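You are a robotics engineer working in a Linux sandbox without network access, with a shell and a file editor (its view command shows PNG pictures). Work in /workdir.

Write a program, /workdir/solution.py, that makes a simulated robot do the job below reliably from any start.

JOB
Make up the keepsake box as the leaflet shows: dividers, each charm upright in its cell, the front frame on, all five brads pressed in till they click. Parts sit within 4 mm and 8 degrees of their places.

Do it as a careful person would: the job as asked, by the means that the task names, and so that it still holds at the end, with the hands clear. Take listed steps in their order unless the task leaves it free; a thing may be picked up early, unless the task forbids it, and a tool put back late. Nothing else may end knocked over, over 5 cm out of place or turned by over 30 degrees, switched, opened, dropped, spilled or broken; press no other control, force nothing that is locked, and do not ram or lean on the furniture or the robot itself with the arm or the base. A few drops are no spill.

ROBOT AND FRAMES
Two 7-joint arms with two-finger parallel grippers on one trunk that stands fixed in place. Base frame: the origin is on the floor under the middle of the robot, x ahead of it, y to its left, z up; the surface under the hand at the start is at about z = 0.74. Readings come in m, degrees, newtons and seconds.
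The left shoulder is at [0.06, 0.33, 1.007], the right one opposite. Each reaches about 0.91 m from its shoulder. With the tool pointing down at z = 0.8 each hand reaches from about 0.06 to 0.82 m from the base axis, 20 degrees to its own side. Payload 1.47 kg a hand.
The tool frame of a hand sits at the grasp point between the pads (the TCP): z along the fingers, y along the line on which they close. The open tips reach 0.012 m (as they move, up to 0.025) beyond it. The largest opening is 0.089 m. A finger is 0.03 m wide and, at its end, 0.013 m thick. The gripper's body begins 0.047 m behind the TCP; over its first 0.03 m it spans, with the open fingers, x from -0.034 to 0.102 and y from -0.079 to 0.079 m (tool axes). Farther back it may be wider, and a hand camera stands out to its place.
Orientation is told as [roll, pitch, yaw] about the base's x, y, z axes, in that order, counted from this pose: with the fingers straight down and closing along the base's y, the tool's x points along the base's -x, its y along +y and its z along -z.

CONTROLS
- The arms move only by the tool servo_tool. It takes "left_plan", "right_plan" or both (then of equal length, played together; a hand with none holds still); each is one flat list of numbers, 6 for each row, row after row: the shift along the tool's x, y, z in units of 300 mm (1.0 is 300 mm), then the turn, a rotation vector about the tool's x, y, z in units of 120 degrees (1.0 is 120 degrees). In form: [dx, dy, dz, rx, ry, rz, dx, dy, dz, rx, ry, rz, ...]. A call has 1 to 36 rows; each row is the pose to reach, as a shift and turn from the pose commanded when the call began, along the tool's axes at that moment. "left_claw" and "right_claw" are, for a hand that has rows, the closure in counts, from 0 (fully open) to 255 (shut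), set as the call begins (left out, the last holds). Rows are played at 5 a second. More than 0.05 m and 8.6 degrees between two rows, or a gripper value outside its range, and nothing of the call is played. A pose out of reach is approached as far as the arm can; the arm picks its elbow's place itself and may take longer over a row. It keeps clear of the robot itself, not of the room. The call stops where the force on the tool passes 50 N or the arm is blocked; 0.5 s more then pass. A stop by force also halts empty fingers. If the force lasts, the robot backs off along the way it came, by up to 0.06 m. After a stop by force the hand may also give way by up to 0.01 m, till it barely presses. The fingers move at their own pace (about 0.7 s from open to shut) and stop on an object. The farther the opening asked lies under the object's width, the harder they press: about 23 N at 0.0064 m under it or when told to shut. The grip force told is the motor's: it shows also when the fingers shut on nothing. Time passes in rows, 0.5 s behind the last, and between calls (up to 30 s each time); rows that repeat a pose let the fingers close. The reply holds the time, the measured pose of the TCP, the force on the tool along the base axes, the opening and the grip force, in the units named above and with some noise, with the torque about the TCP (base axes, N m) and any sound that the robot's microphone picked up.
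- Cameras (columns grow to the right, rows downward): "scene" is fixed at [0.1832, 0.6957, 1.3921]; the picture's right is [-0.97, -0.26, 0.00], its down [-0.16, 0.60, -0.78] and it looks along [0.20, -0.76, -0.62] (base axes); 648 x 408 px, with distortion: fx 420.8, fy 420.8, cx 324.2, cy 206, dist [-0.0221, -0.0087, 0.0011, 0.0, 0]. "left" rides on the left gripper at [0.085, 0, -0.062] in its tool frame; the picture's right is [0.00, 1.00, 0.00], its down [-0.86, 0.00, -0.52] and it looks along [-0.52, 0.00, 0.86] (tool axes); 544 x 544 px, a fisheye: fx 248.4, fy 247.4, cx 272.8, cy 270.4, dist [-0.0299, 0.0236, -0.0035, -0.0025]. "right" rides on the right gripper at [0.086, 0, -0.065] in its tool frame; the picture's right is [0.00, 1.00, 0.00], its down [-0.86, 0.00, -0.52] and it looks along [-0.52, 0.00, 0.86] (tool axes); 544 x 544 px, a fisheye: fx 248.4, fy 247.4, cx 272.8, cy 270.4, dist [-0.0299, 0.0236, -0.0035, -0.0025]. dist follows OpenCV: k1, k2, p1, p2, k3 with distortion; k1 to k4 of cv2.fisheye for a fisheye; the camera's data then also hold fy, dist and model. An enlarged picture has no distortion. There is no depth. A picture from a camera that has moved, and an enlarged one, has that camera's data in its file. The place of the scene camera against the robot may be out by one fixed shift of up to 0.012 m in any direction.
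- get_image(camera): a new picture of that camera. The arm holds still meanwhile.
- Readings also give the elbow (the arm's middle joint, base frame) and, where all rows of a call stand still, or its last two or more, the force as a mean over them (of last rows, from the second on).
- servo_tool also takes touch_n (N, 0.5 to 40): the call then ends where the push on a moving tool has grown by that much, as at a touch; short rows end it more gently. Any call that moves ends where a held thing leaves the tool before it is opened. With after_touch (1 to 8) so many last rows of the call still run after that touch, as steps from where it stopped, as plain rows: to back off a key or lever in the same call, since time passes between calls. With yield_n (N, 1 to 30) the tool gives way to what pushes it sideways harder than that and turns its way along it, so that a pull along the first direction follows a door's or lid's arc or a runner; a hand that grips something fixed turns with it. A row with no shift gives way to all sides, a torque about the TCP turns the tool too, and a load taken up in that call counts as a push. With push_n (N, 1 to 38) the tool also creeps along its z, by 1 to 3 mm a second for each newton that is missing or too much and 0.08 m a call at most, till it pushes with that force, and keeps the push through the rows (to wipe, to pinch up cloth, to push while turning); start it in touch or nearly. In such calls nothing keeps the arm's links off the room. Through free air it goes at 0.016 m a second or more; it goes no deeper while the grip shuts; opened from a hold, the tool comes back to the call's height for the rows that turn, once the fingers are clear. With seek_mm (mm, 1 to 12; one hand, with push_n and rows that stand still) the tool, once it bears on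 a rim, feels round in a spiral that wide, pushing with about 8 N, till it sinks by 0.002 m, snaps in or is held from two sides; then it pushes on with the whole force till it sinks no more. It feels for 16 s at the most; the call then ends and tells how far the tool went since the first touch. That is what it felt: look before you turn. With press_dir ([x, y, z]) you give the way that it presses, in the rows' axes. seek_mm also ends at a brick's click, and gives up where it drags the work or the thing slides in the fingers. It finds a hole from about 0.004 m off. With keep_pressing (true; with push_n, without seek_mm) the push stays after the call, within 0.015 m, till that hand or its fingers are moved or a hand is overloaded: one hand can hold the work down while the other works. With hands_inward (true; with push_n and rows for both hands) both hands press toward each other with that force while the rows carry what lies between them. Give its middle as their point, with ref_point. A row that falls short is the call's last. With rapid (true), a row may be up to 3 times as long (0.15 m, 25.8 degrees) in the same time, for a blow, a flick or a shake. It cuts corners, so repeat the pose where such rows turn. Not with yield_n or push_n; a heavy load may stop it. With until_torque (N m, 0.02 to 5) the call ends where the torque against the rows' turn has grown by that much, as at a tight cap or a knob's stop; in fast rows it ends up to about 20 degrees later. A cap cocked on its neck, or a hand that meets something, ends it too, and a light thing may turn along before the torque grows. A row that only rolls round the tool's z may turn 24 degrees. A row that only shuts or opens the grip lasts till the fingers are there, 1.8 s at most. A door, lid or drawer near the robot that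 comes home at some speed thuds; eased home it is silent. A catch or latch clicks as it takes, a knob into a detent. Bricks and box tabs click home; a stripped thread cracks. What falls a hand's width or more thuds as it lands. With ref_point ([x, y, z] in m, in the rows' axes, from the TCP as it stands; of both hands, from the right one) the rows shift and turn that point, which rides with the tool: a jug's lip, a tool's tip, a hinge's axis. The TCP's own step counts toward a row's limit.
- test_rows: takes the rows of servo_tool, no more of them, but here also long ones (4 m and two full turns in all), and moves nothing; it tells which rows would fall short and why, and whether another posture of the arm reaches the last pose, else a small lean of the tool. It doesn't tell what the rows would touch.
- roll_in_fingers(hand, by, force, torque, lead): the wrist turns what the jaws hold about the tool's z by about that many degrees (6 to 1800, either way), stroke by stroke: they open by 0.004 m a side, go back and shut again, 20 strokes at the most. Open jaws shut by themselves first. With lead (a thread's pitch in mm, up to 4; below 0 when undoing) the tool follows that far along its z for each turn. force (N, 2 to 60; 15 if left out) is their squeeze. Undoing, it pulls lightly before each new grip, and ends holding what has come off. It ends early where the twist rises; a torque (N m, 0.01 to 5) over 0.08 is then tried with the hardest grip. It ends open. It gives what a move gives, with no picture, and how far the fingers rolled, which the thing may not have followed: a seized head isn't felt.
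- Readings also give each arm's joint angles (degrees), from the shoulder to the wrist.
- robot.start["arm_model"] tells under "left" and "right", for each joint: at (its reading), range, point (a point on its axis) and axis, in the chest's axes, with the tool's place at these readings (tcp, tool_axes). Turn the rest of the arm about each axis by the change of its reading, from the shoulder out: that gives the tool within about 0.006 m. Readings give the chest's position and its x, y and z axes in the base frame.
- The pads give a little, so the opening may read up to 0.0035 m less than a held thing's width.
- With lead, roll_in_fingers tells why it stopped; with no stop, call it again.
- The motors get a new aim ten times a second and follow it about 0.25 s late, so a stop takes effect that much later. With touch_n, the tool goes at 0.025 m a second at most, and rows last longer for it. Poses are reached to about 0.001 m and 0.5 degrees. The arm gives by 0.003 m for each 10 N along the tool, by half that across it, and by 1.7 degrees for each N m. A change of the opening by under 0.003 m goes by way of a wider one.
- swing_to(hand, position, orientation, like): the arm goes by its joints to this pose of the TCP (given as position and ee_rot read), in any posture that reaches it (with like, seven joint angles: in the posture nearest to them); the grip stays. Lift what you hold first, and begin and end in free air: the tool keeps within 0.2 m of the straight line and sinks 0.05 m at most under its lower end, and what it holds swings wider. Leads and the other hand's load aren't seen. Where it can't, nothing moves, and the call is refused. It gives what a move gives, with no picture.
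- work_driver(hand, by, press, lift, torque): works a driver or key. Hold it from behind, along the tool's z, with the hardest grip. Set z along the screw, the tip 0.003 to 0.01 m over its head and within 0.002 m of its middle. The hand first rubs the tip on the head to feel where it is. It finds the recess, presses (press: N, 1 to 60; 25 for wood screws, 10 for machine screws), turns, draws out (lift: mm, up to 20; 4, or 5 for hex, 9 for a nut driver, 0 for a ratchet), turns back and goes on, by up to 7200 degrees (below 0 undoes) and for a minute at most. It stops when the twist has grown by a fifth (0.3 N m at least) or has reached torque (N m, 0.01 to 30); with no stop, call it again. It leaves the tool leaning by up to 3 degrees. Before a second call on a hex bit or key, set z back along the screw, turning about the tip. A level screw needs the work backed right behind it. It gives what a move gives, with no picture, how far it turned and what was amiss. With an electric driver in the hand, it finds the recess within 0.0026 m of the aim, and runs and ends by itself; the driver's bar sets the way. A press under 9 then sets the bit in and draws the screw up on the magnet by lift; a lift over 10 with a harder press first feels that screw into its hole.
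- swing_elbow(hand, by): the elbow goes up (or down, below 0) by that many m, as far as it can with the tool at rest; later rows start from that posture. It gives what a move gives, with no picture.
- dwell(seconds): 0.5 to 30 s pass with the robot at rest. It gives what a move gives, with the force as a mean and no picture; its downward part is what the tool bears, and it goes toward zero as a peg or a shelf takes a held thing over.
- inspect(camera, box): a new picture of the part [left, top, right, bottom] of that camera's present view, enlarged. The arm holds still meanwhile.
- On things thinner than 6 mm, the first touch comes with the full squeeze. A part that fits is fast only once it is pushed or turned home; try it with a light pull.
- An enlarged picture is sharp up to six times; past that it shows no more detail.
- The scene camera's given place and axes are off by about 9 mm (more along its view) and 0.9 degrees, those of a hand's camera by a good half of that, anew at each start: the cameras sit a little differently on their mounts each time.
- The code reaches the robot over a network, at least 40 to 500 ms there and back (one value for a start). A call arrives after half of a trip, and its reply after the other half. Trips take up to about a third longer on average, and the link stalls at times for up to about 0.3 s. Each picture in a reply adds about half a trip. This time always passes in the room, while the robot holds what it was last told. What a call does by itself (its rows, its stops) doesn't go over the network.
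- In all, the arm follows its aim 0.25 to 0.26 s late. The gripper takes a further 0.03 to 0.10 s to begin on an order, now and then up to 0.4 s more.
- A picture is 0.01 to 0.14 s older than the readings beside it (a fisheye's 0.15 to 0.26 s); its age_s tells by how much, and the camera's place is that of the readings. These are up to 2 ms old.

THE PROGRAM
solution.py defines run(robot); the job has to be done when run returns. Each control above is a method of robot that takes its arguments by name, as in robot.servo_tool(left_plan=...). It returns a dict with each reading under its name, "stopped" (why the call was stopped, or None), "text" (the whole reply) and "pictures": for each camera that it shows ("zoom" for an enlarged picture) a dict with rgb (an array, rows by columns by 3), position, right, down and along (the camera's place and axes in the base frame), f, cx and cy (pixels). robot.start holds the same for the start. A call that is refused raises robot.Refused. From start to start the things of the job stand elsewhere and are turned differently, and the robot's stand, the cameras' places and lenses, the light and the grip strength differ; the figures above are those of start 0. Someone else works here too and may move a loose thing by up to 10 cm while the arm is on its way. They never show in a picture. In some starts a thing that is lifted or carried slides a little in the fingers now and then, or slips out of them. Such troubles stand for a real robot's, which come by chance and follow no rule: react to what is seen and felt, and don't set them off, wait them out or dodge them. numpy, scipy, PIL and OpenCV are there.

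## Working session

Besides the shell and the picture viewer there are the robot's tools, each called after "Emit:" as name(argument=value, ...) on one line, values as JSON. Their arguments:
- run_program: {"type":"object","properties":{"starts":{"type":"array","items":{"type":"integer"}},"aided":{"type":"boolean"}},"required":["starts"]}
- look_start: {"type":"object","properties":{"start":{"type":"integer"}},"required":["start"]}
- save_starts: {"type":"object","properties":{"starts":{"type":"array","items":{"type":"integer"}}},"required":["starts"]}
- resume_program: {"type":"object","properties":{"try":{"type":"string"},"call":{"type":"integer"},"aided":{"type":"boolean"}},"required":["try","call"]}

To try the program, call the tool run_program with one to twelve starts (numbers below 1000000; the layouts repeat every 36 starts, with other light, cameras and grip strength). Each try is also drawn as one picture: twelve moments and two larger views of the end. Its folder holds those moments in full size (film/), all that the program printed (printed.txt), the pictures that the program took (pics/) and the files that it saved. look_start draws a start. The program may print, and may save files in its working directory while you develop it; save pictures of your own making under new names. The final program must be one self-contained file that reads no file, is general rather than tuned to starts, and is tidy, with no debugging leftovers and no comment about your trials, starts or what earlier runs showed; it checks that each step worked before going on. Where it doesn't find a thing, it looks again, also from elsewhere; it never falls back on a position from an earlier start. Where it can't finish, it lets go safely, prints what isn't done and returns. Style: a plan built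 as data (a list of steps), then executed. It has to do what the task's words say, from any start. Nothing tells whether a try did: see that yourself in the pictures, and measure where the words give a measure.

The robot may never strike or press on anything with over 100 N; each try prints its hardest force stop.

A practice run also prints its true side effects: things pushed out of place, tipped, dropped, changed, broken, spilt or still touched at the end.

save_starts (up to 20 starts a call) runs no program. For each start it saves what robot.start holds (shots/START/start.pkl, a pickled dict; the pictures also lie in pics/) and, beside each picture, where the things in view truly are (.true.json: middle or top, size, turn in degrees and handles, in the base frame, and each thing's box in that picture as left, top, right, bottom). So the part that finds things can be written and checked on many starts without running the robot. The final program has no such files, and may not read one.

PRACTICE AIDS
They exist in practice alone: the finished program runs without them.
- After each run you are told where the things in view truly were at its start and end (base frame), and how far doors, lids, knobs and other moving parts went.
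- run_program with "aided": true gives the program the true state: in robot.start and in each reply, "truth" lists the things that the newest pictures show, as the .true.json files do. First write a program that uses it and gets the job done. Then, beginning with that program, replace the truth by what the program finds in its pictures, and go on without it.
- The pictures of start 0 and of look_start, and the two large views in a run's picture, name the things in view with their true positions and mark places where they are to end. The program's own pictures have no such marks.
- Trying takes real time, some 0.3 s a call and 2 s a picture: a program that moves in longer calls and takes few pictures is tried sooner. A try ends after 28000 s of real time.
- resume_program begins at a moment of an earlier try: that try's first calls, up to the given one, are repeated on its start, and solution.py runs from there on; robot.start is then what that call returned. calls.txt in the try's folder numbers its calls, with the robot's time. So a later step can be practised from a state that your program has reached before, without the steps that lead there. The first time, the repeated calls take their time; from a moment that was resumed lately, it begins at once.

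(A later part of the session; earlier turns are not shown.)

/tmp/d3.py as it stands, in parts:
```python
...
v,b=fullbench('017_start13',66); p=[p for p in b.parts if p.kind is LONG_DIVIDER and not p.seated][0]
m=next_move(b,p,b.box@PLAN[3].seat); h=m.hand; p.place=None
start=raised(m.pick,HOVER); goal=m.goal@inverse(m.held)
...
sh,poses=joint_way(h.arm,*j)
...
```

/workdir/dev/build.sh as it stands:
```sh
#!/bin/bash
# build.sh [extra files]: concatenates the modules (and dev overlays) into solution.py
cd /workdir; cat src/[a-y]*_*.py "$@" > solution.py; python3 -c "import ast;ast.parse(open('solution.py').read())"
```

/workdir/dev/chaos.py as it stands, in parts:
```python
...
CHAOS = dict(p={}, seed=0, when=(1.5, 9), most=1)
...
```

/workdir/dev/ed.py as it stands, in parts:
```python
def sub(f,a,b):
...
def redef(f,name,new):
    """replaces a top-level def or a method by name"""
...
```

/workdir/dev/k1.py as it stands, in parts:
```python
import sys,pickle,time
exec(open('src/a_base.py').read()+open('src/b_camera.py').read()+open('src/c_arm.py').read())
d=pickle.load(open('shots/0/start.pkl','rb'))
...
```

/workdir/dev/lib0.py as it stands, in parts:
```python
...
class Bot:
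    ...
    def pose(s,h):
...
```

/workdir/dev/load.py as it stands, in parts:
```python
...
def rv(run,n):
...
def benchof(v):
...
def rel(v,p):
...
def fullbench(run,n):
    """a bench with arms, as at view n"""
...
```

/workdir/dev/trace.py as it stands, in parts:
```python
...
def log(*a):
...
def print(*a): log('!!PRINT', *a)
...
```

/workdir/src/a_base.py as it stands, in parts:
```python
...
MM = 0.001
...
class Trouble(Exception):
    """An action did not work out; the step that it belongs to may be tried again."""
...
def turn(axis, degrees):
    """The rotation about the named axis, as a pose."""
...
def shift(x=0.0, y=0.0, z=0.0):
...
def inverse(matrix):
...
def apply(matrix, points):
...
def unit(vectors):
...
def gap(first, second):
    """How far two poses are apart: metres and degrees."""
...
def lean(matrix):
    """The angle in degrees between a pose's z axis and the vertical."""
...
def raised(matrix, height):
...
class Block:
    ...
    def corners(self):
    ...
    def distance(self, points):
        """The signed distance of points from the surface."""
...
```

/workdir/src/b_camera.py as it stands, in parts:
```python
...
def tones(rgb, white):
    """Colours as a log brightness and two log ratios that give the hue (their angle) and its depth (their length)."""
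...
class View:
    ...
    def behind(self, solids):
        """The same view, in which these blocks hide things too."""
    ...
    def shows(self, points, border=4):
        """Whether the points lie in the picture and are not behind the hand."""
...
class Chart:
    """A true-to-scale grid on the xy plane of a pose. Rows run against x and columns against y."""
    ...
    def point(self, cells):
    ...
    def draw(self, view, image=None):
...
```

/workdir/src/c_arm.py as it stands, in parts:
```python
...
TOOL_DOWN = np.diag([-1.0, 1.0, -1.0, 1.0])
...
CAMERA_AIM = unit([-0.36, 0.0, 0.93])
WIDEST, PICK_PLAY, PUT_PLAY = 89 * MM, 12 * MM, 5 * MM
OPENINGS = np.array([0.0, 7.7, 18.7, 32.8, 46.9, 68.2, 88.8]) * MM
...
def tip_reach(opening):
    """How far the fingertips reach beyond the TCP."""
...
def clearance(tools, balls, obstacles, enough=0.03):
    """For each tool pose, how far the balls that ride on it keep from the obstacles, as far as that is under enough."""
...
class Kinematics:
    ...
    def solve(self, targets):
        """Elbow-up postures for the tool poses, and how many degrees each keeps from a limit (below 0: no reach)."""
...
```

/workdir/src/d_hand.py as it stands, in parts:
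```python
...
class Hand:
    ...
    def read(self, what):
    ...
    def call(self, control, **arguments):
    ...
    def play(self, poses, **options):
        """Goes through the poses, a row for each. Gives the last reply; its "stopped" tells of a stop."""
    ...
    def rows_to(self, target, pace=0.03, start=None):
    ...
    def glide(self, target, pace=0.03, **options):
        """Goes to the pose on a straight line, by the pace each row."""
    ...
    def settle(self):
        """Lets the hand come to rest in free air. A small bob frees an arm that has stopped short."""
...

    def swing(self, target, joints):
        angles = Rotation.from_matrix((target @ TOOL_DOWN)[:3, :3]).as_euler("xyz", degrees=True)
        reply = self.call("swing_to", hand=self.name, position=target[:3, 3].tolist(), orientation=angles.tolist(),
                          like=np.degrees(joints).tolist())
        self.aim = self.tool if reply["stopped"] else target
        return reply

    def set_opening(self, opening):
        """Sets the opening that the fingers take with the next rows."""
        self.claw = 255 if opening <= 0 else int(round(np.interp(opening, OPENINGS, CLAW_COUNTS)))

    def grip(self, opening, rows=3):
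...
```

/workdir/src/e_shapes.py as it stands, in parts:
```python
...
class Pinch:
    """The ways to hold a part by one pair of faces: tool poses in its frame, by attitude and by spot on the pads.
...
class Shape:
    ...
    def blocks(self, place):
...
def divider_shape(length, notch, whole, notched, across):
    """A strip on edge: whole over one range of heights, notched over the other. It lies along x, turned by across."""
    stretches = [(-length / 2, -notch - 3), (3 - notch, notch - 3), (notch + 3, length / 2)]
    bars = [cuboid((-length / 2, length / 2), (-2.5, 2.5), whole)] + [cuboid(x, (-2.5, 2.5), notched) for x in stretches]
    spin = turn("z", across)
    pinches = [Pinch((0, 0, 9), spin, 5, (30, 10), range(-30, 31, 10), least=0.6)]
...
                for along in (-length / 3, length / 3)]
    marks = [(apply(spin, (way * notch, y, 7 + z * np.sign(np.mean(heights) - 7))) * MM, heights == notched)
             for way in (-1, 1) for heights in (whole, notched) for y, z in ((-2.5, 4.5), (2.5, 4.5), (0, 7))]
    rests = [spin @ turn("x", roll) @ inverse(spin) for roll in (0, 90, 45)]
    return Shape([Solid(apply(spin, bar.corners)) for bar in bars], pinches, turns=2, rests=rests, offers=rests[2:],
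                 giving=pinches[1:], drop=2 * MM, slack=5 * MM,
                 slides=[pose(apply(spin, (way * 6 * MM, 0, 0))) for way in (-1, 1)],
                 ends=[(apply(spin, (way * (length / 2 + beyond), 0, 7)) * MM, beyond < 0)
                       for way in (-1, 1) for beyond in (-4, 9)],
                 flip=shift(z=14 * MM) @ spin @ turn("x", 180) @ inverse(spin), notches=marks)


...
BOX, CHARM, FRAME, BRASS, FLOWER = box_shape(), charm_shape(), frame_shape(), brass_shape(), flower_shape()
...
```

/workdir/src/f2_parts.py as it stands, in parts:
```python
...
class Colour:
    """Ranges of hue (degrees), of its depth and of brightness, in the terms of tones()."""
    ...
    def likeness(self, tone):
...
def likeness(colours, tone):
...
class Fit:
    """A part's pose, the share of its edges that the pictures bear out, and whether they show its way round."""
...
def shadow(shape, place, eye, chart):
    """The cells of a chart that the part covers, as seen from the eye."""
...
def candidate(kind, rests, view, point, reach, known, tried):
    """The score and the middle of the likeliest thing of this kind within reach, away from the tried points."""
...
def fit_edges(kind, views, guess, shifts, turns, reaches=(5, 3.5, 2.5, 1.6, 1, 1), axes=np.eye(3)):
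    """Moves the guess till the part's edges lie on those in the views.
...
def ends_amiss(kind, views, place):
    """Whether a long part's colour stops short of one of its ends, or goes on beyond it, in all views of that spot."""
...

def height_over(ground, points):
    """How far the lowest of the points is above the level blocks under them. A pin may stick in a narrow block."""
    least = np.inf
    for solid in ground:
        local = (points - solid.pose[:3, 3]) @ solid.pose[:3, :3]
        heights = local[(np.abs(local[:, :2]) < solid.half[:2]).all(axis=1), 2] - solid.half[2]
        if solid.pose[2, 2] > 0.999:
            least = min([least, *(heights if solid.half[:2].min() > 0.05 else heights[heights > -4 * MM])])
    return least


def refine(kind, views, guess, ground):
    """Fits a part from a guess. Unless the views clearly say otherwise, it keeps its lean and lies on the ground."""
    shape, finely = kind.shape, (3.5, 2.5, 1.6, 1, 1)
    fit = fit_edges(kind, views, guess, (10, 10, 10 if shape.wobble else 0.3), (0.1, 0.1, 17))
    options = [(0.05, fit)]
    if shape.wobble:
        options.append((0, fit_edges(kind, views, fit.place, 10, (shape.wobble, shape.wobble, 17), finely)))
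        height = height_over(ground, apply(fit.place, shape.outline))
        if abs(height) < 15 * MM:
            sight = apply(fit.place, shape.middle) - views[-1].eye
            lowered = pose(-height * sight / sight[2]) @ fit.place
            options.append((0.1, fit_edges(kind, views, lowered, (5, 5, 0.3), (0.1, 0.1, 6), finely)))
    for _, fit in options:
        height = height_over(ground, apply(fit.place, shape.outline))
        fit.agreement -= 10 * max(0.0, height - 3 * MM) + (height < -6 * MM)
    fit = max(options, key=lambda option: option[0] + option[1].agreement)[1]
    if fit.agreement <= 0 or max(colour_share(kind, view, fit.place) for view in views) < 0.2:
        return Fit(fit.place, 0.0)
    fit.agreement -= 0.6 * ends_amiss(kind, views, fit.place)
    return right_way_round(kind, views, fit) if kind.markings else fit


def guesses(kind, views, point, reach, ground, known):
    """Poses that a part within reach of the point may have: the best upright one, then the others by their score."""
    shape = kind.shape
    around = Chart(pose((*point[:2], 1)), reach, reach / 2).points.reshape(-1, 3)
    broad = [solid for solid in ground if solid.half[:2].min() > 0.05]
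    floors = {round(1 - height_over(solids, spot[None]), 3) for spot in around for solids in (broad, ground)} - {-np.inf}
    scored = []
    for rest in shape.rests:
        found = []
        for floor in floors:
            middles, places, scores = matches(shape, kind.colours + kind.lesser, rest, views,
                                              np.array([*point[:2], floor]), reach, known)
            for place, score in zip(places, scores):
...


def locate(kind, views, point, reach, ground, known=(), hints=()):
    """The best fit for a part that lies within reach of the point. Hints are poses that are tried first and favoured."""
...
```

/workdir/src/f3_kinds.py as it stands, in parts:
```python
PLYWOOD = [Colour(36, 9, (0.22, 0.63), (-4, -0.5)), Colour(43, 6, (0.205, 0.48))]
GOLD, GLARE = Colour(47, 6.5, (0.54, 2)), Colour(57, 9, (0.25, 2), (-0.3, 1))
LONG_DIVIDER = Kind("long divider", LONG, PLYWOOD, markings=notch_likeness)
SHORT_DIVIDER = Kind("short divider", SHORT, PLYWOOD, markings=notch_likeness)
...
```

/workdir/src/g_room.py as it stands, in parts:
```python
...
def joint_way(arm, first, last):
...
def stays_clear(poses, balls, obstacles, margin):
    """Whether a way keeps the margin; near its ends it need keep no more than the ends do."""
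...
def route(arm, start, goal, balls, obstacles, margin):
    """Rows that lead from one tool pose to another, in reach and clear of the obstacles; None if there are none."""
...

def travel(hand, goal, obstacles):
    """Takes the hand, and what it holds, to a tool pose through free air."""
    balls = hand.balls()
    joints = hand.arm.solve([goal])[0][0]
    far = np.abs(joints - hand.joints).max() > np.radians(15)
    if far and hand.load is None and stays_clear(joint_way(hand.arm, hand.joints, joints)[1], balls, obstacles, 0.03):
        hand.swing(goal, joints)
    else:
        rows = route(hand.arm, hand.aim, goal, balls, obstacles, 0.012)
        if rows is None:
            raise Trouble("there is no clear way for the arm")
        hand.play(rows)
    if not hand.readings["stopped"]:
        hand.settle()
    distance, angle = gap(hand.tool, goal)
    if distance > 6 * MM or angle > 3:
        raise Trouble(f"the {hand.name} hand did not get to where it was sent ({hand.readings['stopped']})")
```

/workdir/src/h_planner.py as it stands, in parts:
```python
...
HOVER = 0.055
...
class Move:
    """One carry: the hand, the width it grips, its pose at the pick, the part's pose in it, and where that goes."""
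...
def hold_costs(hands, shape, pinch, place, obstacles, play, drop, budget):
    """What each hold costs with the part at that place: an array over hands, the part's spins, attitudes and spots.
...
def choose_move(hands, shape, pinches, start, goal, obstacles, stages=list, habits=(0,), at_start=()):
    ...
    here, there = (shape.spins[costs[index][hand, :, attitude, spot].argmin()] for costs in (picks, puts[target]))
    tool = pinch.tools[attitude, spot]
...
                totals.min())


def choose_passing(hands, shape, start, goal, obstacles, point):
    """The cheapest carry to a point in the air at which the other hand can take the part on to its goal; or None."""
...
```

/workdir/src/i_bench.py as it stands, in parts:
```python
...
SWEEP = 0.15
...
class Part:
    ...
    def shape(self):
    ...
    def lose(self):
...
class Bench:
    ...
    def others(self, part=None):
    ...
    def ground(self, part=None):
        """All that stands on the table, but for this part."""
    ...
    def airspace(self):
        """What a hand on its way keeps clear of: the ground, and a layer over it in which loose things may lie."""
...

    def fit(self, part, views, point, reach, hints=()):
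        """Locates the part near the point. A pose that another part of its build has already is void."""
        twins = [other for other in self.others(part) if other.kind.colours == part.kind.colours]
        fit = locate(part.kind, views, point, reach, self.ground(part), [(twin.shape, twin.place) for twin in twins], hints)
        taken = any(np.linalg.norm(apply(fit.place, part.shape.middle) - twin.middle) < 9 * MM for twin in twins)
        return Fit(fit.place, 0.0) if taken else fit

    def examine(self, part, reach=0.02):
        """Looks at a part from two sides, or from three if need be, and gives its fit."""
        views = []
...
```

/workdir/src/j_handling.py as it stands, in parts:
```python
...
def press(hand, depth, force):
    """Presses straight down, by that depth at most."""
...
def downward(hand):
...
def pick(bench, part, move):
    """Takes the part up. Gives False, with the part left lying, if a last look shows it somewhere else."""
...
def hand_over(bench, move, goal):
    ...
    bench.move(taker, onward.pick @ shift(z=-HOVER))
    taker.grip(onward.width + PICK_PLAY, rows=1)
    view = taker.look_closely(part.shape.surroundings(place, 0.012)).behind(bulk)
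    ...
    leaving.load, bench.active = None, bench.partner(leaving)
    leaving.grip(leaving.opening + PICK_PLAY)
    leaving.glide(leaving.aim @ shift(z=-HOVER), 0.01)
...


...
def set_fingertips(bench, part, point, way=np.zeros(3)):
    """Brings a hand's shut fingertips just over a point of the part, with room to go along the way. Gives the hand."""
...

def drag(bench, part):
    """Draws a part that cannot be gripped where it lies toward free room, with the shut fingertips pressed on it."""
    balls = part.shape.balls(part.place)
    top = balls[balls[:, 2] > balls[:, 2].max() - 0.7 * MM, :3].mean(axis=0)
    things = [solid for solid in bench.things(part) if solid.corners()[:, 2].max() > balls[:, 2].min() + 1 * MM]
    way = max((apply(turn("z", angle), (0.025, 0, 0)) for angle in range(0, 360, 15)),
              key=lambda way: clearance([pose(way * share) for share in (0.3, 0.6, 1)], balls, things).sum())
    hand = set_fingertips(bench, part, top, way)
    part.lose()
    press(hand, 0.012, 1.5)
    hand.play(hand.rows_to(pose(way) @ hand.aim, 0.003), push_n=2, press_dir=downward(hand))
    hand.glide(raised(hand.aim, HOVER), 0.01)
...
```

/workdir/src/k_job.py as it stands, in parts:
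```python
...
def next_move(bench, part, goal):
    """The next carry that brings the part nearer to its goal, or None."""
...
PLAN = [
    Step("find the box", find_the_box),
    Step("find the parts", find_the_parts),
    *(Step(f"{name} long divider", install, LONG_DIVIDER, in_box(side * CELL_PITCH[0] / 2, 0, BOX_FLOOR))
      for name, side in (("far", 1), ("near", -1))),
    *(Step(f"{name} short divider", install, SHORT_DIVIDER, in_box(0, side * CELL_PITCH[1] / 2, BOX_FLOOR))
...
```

View /workdir/view/a.png

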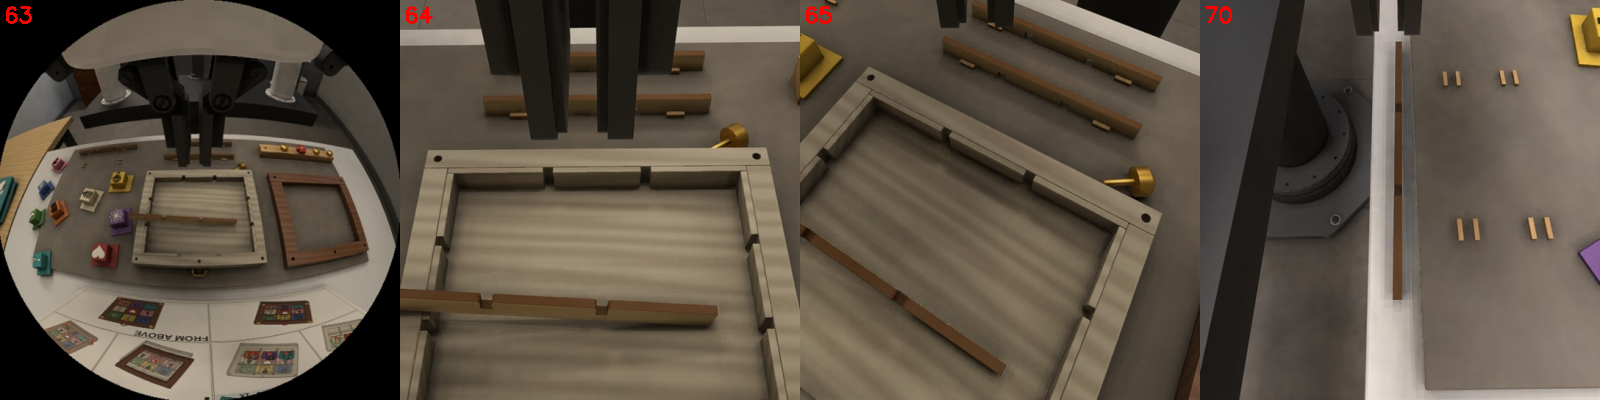

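```bash
cd /workdir && cat >> /tmp/d3.py <<'EOF'
print(rel(v,m.pick@TOOL_DOWN),rel(v,m.goal),m.cost)
for inward,lift in ((0,0),(0,.015),(0,.04),(0,.08),(0,.15)):
    P=poses.copy(); arm=h.arm
    flat = np.array([start[:2, 3], goal[:2, 3]]) - arm.shoulder[:2]
    radius = np.interp(sh, (0, 1), np.linalg.norm(flat, axis=1)); bearing = np.interp(sh, (0, 1), np.arctan2(flat[:, 1], flat[:, 0])); height = np.interp(sh, (0, 1), (start[2, 3], goal[2, 3]))
    bulge = np.minimum(1, 6 * np.minimum(sh, 1 - sh))
    P[:, 0, 3] = arm.shoulder[0] + (radius - inward * bulge) * np.cos(bearing); P[:, 1, 3] = arm.shoulder[1] + (radius - inward * bulge) * np.sin(bearing); P[:, 2, 3] = height + lift * bulge
    print(lift,(clearance(P[::3],balls,b.airspace())*1000).round(),arm.solve(P[3:-3:2])[1].round())
EOF
python3 /tmp/d3.py | tail -n 6; grep -n -B3 -A3 'no clear way' runs/017_start13/log.txt | head -n 12 | cut -c1-200
```

```text
(-28.7 56.8 46.1 h82.0 l3.6) (-103.5 3.0 71.8 h135.2 l45.0) 6.658850749015905
0 [30. 30. 30. 30. 30. 30. 30. 28. 27. 27. 26. 26. 26. 27.] [49. 53. 57. 61. 65. 69. 72. 71. 68. 65. 62. 60. 57. 55. 53. 51. 49. 47.]
0.015 [30. 30. 30. 30. 30. 30. 30. 30. 30. 30. 30. 30. 30. 29.] [48. 53. 57. 61. 64. 68. 71. 71. 68. 65. 63. 60. 58. 55. 53. 51. 49. 47.]
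0.04 [30. 30. 30. 30. 30. 30. 30. 30. 30. 30. 30. 30. 30. 30.] [48. 51. 55. 59. 63. 67. 70. 73. 69. 66. 63. 61. 58. 56. 53. 51. 49. 47.]
0.08 [30. 30. 30. 30. 30. 30. 30. 30. 30. 30. 30. 30. 30. 30.] [46. 49. 52. 56. 60. 64. 68. 71. 72. 69. 65. 63. 60. 57. 55. 52. 50. 47.]
0.15 [30. 30. 30. 30. 30. 30. 30. 30. 30. 30. 30. 30. 30. 30.] [43. 43. 43. 48. 52. 57. 61. 64. 68. 72. 71. 68. 65. 62. 59. 56. 52. 48.]
118- 267.9 c168      > l servo_tool {'touch_n': 4.0} tool (-28.4 58.2 46.6 h82.0 l3.5) w 26.7 F [0.2, 0.0, 0.3]  []
119- 271.5 c170   =pick True w 14.1 cpu 0.2
120- 271.5 c170   hand_over 
121: 271.5 c170  !!PRINT near long divider: there is no clear way for the arm
122- 271.5 c170  free_hands 
123- 271.5 c170   put_aside 
124- 271.5 c170    =release_pose tool (19.0 298.3 27.3 h81.9 l3.5) lift 1 cpu 0.0
--
136- 301.1 c188      > l servo_tool {'touch_n': 4.0} tool (21.7 298.7 41.0 h82.3 l3.5) w 25.9 F [0.1, 0.4, 0.6]  []
137- 304.7 c190   =pick True w 14.1 cpu 0.1
138- 304.7 c190   hand_over 
139: 304.7 c190  !!PRINT near long divider: there is no clear way for the arm
```

```bash
cd /workdir && cat > /tmp/d4.py <<'EOF'
exec(open('/workdir/dev/load.py').read())
ims=[]
for run,n in (('017_start10',63),('017_start13',62),('017_start11',None),('017_start12',None),('017_start9',None)):
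    if n is None:
        import re; n=int(re.findall(r'sweep \w+ .* keen False v(\d+)',open(f'runs/{run}/log.txt').read().split('slipped')[1])[0])
    v=rv(run,n); ch=Chart(v.meta['box']@shift(-0.03,0,0.01),(0.16,0.16),1*MM); im=ch.draw(v); t=tones(im,v.white)
    lk=likeness(PLYWOOD,t); d=np.hypot(t[...,1],t[...,2])
    ims.append(np.vstack([np.clip(im*1.3,0,255).astype(np.uint8),np.dstack([(lk*255).astype(np.uint8)]*3),cv2.applyColorMap(np.clip(d/0.6*255,0,255).astype(np.uint8),cv2.COLORMAP_JET)[...,::-1]]))
cv2.imwrite('view/a.png',np.hstack(ims)[...,::-1])
EOF
python3 /tmp/d4.py
```

```text
(no output)
```

View /workdir/view/a.png

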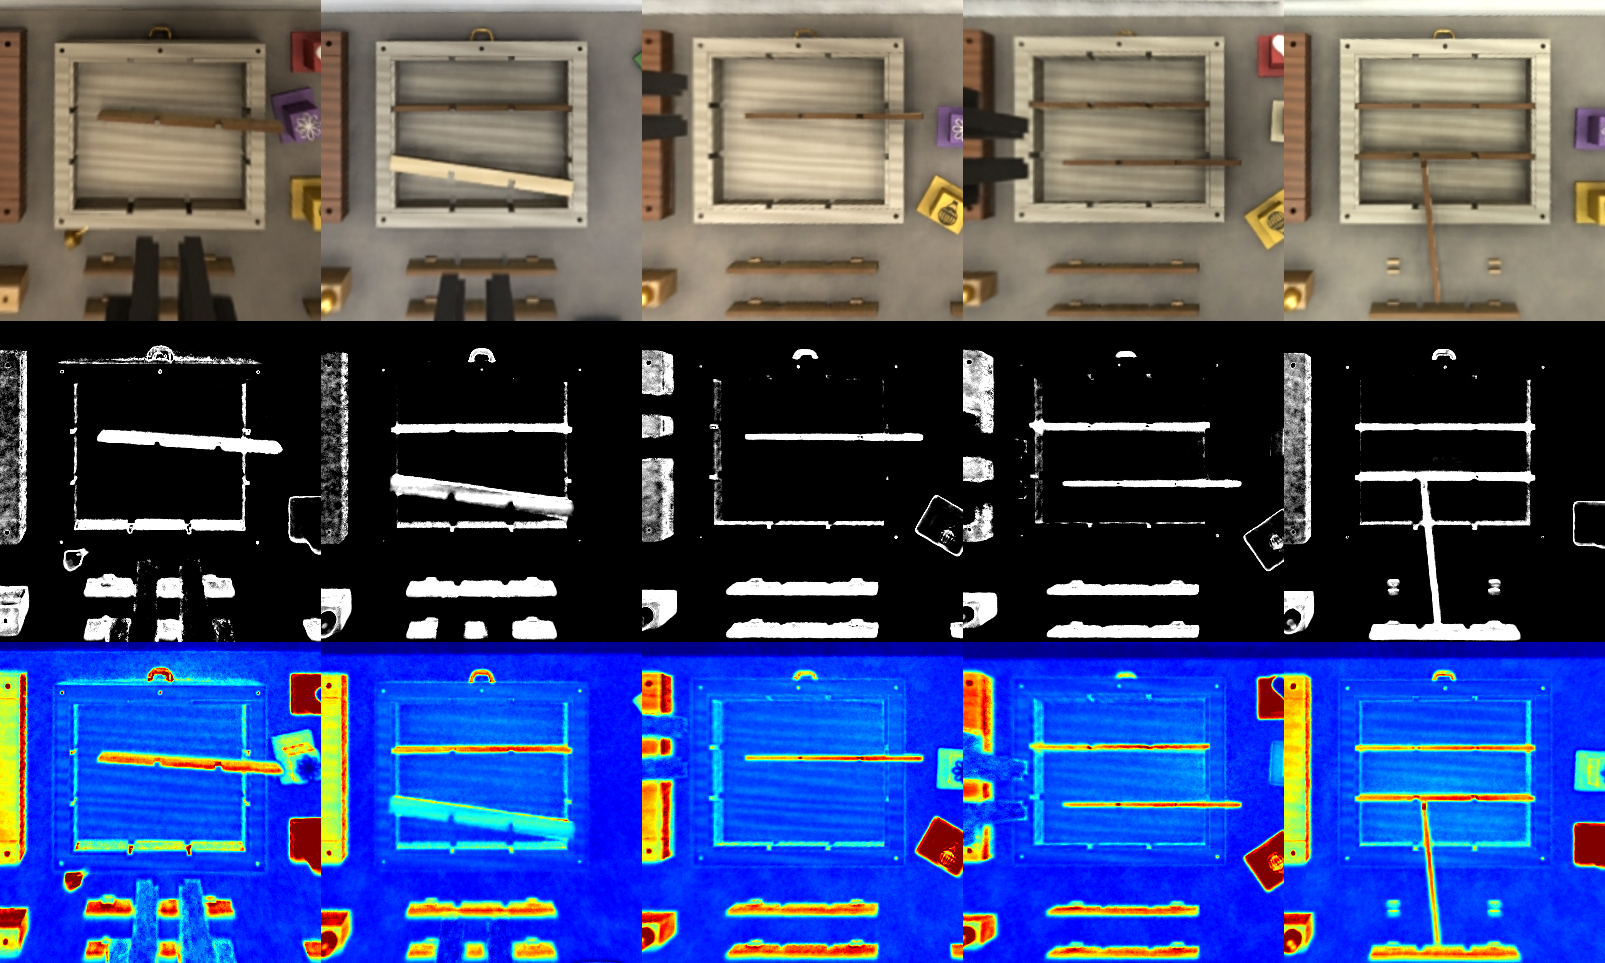

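```bash
cd /workdir && cat > /tmp/d5.py <<'EOF'
exec(open('/workdir/dev/load.py').read())
import re
D=[];W=[]
for run in sorted(glob.glob('runs/01[57]_start*')):
    run=run[5:]+'/'; log=open(f'runs/{run}log.txt').read(); seen=0
    for kind,vs,q,x,y,z,h,l in re.findall(r'=fit (long|short) divider v\[(\d+), \d+\] q (\S+) \((\S+) (\S+) (\S+) h(\S+) l(\S+)\)',log)[:14]:
        if float(q)<0.82 or float(l)==15 or 14<float(l)<15: continue
        try: v=rv(run.rstrip('/')+'/../'+run.rstrip('/'),int(vs))
        except Exception as e: continue
        b=benchof(v); K=LONG_DIVIDER if kind=='long' else SHORT_DIVIDER
        pt=apply(v.meta['box'],np.array([x,y,z],float)*MM)
        ps=[p for p in b.parts if p.kind is K and p.place is not None and np.linalg.norm(p.place[:3,3]-pt)<0.01]
        if not ps: continue
        f=fit_edges(K,[v],ps[0].place,2,2)
        if f.agreement<0.75: continue
        ch=Chart(pose(apply(f.place,K.shape.middle),v.pose[:3,:3]),0.1,0.6*MM)
        m=(cv2.erode(shadow(K.shape,f.place,v.eye,ch),np.ones((3,3),np.uint8))>0)&v.behind(b.ground(ps[0])).shows(ch.points+0.01*unit(v.eye-ch.points))
        t=tones(ch.draw(v),v.white)[m]; D.append(t[::max(1,len(t)//300)])
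    for n in (3,4,5,6,9,10,11,12):
        v=rv(run.rstrip('/')+'/../'+run.rstrip('/'),n); v2=rv(run.rstrip('/')+'/../'+run.rstrip('/'),30); v.white=v2.white if v2.meta['hand']==v.meta['hand'] else None
        if v.white is None: continue
        ch=Chart(v2.meta['box']@shift(z=0.012),(0.082,0.094),1*MM); t=tones(ch.draw(v),v.white)[v.shows(ch.points,8)]; W.append(t[::10])
D=np.concatenate(D);W=np.concatenate(W); print(len(D),len(W))
def hist(T):
    H=np.histogram2d(T[:,0],np.hypot(T[:,1],T[:,2]),bins=(np.arange(-2.4,0.41,0.2),np.arange(0.12,0.65,0.03)))[0]
    for l,row in zip(np.arange(-2.4,0.4,0.2),H): print('%5.1f'%l,''.join('%5d'%(x/len(T)*3000) for x in row))
print('     ',''.join('%5.2f'%x for x in np.arange(0.12,0.62,0.03))); hist(D); print(); hist(W)
EOF
python3 /tmp/d5.py
```

```text
27178 158942
       0.12 0.15 0.18 0.21 0.24 0.27 0.30 0.33 0.36 0.39 0.42 0.45 0.48 0.51 0.54 0.57 0.60
 -2.4     0    0    0    0    0    0    0    0    0    0    0    0    0    0    0    0    0
 -2.2     0    0    0    0    0    0    0    0    0    0    0    0    0    0    0    1    0
 -2.0     0    0    0    0    0    0    0    0    0    0    0    1    1    3    3    4    3
 -1.8     0    0    0    0    0    0    0    0    0    1    3    7    8   11   10    7    4
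 -1.6     0    0    0    0    0    0    3    3    2    7   13   23   33   37   29   21    4
 -1.4     0    0    0    0    0    3   11   14   18   20   42  108  177  172  130   30    3
 -1.2     0    0    0    1    2   10   13   18   31   42   67  162  260  282   71    2    0
 -1.0     0    0    1    5   14   11   19   27   31   34   63  125   78   31    0    0    0
 -0.8     0    0    0   13   14    9    6    5    3    1    0    0    0    0    0    0    0
 -0.6     0    0    0    6   29   39   11    0    0    0    0    0    0    0    0    0    0
 -0.4     0    0    2   23  108  127   52    0    0    0    0    0    0    0    0    0    0
 -0.2     0    0    4   44   47    7    0    0    0    0    0    0    0    0    0    0    0
  0.0     0    0    0    0    0    0    0    0    0    0    0    0    0    0    0    0    0
  0.2     0    0    0    0    0    0    0    0    0    0    0    0    0    0    0    0    0

 -2.4     0    0    0    0    0    0    0    0    0    0    0    0    0    0    0    0    0
 -2.2     0    0    0    0    0    0    0    0    0    0    0    0    0    0    0    0    0
 -2.0     0    0    0    0    0    0    0    0    0    0    0    0    0    0    0    0    0
 -1.8     0    1    2    2    1    1    0    0    0    0    0    0    0    0    0    0    0
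 -1.6     1    4    7    6    4    1    0    0    0    0    0    0    0    0    0    0    0
 -1.4     5   12   20   11    6    1    0    0    0    0    0    0    0    0    0    0    0
 -1.2    17   27   34   13    4    0    0    0    0    0    0    0    0    0    0    0    0
 -1.0    43   25   24    4    0    0    0    0    0    0    0    0    0    0    0    0    0
 -0.8    76   23    4    0    0    0    0    0    0    0    0    0    0    0    0    0    0
 -0.6   189    7    0    0    0    0    0    0    0    0    0    0    0    0    0    0    0
 -0.4   379    1    0    0    0    0    0    0    0    0    0    0    0    0    0    0    0
 -0.2    28    0    0    0    0    0    0    0    0    0    0    0    0    0    0    0    0
  0.0     0    0    0    0    0    0    0    0    0    0    0    0    0    0    0    0    0
  0.2     0    0    0    0    0    0    0    0    0    0    0    0    0    0    0    0    0
```

```bash
cd /workdir && cat > /tmp/e6.py <<'EOF'
exec(open('/workdir/dev/ed.py').read())
sub('f3_kinds.py','[Colour(36, 9, (0.22, 0.63), (-4, -0.5)), Colour(43, 6, (0.205, 0.48))]','[Colour(36, 9, (0.3, 0.63), (-4, -0.5)), Colour(42, 7, (0.205, 0.48), (-0.95, 1))]')
sub('c_arm.py','89 * MM, 12 * MM, 5 * MM','89 * MM, 8 * MM, 5 * MM')
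sub('c_arm.py','WIDEST, PICK_PLAY, PUT_PLAY = 89 * MM, ','PICK_PLAY, PUT_PLAY = ')
sub('e_shapes.py','''    pinches = [Pinch((0, 0, 9), spin, 5, (30, 10), range(-30, 31, 10), least=0.6)]
    pinches += [Pinch(apply(spin, (along, 0, 7)), spin @ turn("x", 90), 14, (30, 4), (-15, 0, 15), least=0.5)
                for along in (-length / 3, length / 3)]
''','''    by_faces = [Pinch(apply(spin, (share * length, 0, 9)), spin, 5, (30, 10), range(-30, 31, 10), 0.3, 3 * abs(share))
                for share in (0, -0.25, 0.25)]
    by_edges = [Pinch(apply(spin, (way * share * length, 0, 7)), spin @ turn("x", 90), 14, (30, 4), (-15, 0, 15), 0.5,
                      3 * abs(share - 0.32)) for share in (0.2, 0.32, 0.44) for way in (-1, 1)]
''')
sub('e_shapes.py','''for bar in bars], pinches, turns=2, rests=rests, offers=rests[2:],
                 giving=pinches[1:], drop''','''for bar in bars], by_faces + by_edges, turns=2, rests=rests,
                 offers=rests[2:], giving=by_edges, drop''')
sub('h_planner.py','''    tool = pinch.tools[attitude, spot]
    return Move(hands[hand], pinch.width, start @ here @ tool, inverse(tool), places[target] @ there, target == 0,
                totals.min())
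''','''    tool = here @ pinch.tools[attitude, spot]
    return Move(hands[hand], pinch.width, start @ tool, inverse(tool), places[target] @ there @ inverse(here), target == 0,
                totals.min())
''')
sub('h_planner.py','''def choose_passing(''','''def choose_drag(hands, shape, start, obstacles):
    """The level shift that leads a part, past the obstacles and not off its support, to where it is best gripped."""
    balls = shape.balls(raised(start, 1 * MM))
    higher = [solid for solid in obstacles if solid.corners()[:, 2].max() > balls[:, 2].min() + 1 * MM]
    ways = [apply(turn("z", angle), (length, 0, 0)) for length in (0.012, 0.03) for angle in range(0, 360, 30)]

    def cost(way):
        room = clearance([pose(way * share) for share in (0, 0.25, 0.5, 0.75, 1)], balls, higher, 0.02)
        beyond = apply(pose(way + 0.01 * unit(way)) @ start, shape.middle)
        if not np.isfinite(height_over(obstacles, beyond[None])):
            return np.inf
        grip = min((hold_costs(hands, shape, pinch, pose(way) @ start, obstacles, PICK_PLAY + 2 * MM, 0, 2.6)
                    + pinch.costs).min() for pinch in shape.pinches)
        return min(grip, 6) - 100 * room[-1] + 2000 * max(0, min(room[0], 0) - room.min())

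    return min(ways, key=cost)


def choose_passing(''')
redef('j_handling.py','drag','''def drag(bench, part):
    """Draws a part that cannot be gripped where it lies toward free room, with the shut fingertips pressed on it."""
    outline = apply(part.place, part.shape.outline)
    top = outline[outline[:, 2] > outline[:, 2].max() - 0.7 * MM].mean(axis=0)
    way = choose_drag(bench.hands, part.shape, part.place, bench.ground(part))
    hand = set_fingertips(bench, part, top, way)
    part.lose()
    press(hand, 0.012, 1.5)
    hand.play(hand.rows_to(pose(1.15 * way) @ hand.aim, 0.003), push_n=2.5, press_dir=downward(hand))
    hand.glide(raised(hand.aim, HOVER), 0.01)
''')
sub('j_handling.py','''    taker.grip(onward.width + PICK_PLAY, rows=1)''','''    taker.grip(onward.width + 1.5 * PICK_PLAY, rows=1)''')
sub('j_handling.py','leaving.grip(leaving.opening + PICK_PLAY)','leaving.grip(leaving.opening + 1.5 * PICK_PLAY)')
redef('i_bench.py','fit','''    def fit(self, part, views, point, reach, hints=()):
        """Locates the part near the point. A pose in the box's walls, or one that a twin of the part has, is void."""
        twins = [other for other in self.others(part) if other.kind.colours == part.kind.colours]
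        fit = locate(part.kind, views, point, reach, self.ground(part), [(twin.shape, twin.place) for twin in twins], hints)
        middle = apply(fit.place, part.shape.middle)
        taken = any(np.linalg.norm(middle - twin.middle) < 9 * MM for twin in twins)
        walled = min(solid.distance(middle) for solid in BOX.blocks(self.box)) < 0
        return Fit(fit.place, 0.0) if taken or walled and not part.kind.clicks else fit
''')
EOF
python3 /tmp/e6.py; cat > /tmp/d6.py <<'EOF'
exec(open('/workdir/dev/load.py').read())
def look(run,n):
    v,b=fullbench(run,n); return v,b
v,b=fullbench('017_start10',63); p=[p for p in b.parts if p.kind is LONG_DIVIDER and p.place is None][0]
known=[(o.shape,o.place) for o in b.others() if o.kind.colours==p.kind.colours]
r=candidate(p.kind,p.shape.rests,v,apply(b.home,(0.024,0,0)),SWEEP,known,[]); print(r[0],rel(v,pose(r[1])))
f=b.fit(p,[rv('017_start10',64),rv('017_start10',65)],r[1],0.02); print(f.agreement,rel(v,f.place))
for run,n,kind in (('017_start6',56,LONG_DIVIDER),('017_start8',72,LONG_DIVIDER),('017_start12',87,SHORT_DIVIDER),('017_start12',93,SHORT_DIVIDER)):
    v,b=fullbench(run,n)
    ps=[p for p in b.parts if p.kind is kind and not p.seated and p.place is not None]; p=max(ps,key=lambda p:lean(p.place)+(p.place[2,3]<0.745))
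    t=time.time(); m=next_move(b,p,b.box@PLAN[3 if kind is LONG_DIVIDER else 4].seat)
    print(run,rel(v,p.place),m and (m.hand.name,m.width,m.final,m.passes,round(m.cost,1),apply(inverse(m.held),[0,0,tip_reach(m.width)])*1000),'%.1f'%(time.time()-t))
    t=time.time(); print('  drag',choose_drag(b.hands,p.shape,p.place,b.ground(p))*1000,'%.1f'%(time.time()-t))
EOF
python3 /tmp/d6.py
```

```text
0.7770363167540668 (8.3 -29.5 8.8 h-0.1 l0.0)
0.9442936366242064 (15.5 -27.0 15.5 h179.3 l6.7)
017_start6 (-148.7 -235.2 2.6 h177.8 l90.0) ('left', 0.014, False, True, np.float64(8.2), array([  1.  , -81.12,   7.  ])) 12.1
  drag [ 0. 30.  0.] 3.6
017_start8 (-221.1 -235.3 -10.6 h-1.0 l0.0) None 11.0
  drag [-6.     10.3923  0.    ] 2.0
017_start12 (-131.4 2.3 2.6 h-63.7 l90.0) ('left', 0.014, False, True, np.float64(8.8), array([-24.8,  -1. ,   7. ])) 13.5
  drag [  6.     -10.3923   0.    ] 2.1
017_start12 (-125.4 -18.1 2.6 h116.4 l90.0) ('left', 0.014, False, True, np.float64(8.3), array([29.8,  1. ,  7. ])) 12.0
  drag [ 0. 12.  0.] 3.5
```

```bash
cd /workdir && cat > /tmp/e7.py <<'EOF'
exec(open('/workdir/dev/ed.py').read())
sub('e_shapes.py','range(-30, 31, 10), 0.3, 3 * abs(share))','range(-30, 31, 10), 0.2, 3 * abs(share))')
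sub('f2_parts.py','''    fit.agreement -= 0.6 * ends_amiss(kind, views, fit.place)
''','''    sunk = -min(0.0, height_over(broad(ground), apply(fit.place, shape.outline)))
    fit = Fit(raised(fit.place, sunk), fit.agreement - 0.6 * ends_amiss(kind, views, fit.place))
''')
sub('f2_parts.py','''    broad = [solid for solid in ground if solid.half[:2].min() > 0.05]
    floors = {round(1 - height_over(solids, spot[None]), 3) for spot in around for solids in (broad, ground)} - {-np.inf}
''','''    floors = {round(1 - height_over(solids, spot[None]), 3) for spot in around for solids in (broad(ground), ground)}
''')
sub('f2_parts.py','        for floor in floors:\n','        for floor in floors - {-np.inf}:\n')
sub('f2_parts.py','''def height_over(''','''def broad(ground):
    return [solid for solid in ground if solid.half[:2].min() > 0.05]


def height_over(''')
sub('f2_parts.py','heights if solid.half[:2].min() > 0.05 else','heights if broad([solid]) else')
sub('h_planner.py','for length in (0.012, 0.03) for angle','for length in (0.012, 0.03, 0.08, 0.22) for angle')
sub('h_planner.py','''for share in (0, 0.25, 0.5, 0.75, 1)], balls, higher, 0.02)
''','''for share in np.linspace(0, 1, 20)], balls, higher, 0.02)
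        scrape = max(0, min(room[0], 0) - room.min())
''')
sub('h_planner.py','''        if not np.isfinite(height_over(obstacles, beyond[None])):''','''        if scrape > 1.5 * MM or not np.isfinite(height_over(obstacles, beyond[None])):''')
sub('h_planner.py','''2000 * max(0, min(room[0], 0) - room.min())''','''2000 * scrape + 15 * np.linalg.norm(way)''')
redef('g_room.py','travel','''def travel(hand, goal, obstacles):
    """Takes the hand, and what it holds, to a tool pose through free air."""
    balls = hand.balls()
    joints = hand.arm.solve([goal])[0][0]
    far = np.abs(joints - hand.joints).max() > np.radians(15)
    free = far and hand.load is None and stays_clear(joint_way(hand.arm, hand.joints, joints)[1], balls, obstacles, 0.03)
    if not (free and hand.swing(goal, joints)):
        rows = route(hand.arm, hand.aim, goal, balls, obstacles, 0.012)
        if rows is None:
            raise Trouble("there is no clear way for the arm")
        hand.play(rows)
    if not hand.readings["stopped"]:
        hand.settle()
    distance, angle = gap(hand.tool, goal)
    if distance > 6 * MM or angle > 3:
        raise Trouble(f"the {hand.name} hand did not get to where it was sent ({hand.readings['stopped']})")
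''')
redef('d_hand.py','swing','''    def swing(self, target, joints):
        """Goes to the pose by the joints. Gives False if the robot finds no such way."""
        angles = Rotation.from_matrix((target @ TOOL_DOWN)[:3, :3]).as_euler("xyz", degrees=True)
        try:
            reply = self.call("swing_to", hand=self.name, position=target[:3, 3].tolist(), orientation=angles.tolist(),
                              like=np.degrees(joints).tolist())
        except Trouble:
            return False
        self.aim = self.tool if reply["stopped"] else target
        return True
''')
EOF
python3 /tmp/e7.py; sed -i 's/^v,b=fullbench(.017_start10.*$//; /^known=/d; /^r=candidate/d; /^f=b.fit/d' /tmp/d6.py; sed -i "s/('017_start8',72,LONG_DIVIDER)/('017_start8',78,LONG_DIVIDER)/" /tmp/d6.py; python3 /tmp/d6.py
cat > /tmp/cfg.py <<'EOF'

CHAOS.update(p={'divider':0.15,'charm':0.25,'frame':0.6,'brad':0.35}, seed=2)
TRIES = 5
EOF
dev/build.sh dev/trace.py dev/chaos.py /tmp/cfg.py; rm -rf runs/01[3-4]_*/v*.pkl
```

```text
017_start6 (-148.7 -235.2 2.6 h177.8 l90.0) ('left', 0.014, False, True, np.float64(8.2), array([  1.  , -81.12,   7.  ])) 7.7
  drag [ 0. 30.  0.] 1.3
017_start8 (-220.4 -218.7 -9.0 h-1.0 l0.0) ('left', 0.005, np.True_, False, np.float64(2.7), array([-0. , -5. ,  9.5])) 0.2
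  drag [-10.3923   6.       0.    ] 1.2
017_start12 (-131.4 2.3 2.6 h-63.7 l90.0) ('left', 0.014, False, True, np.float64(8.8), array([-24.8,  -1. ,   7. ])) 9.0
  drag [  6.     -10.3923   0.    ] 0.6
017_start12 (-125.4 -18.1 2.6 h116.4 l90.0) ('left', 0.014, False, True, np.float64(8.3), array([29.8,  1. ,  7. ])) 8.3
  drag [ 0. 12.  0.] 0.3
```

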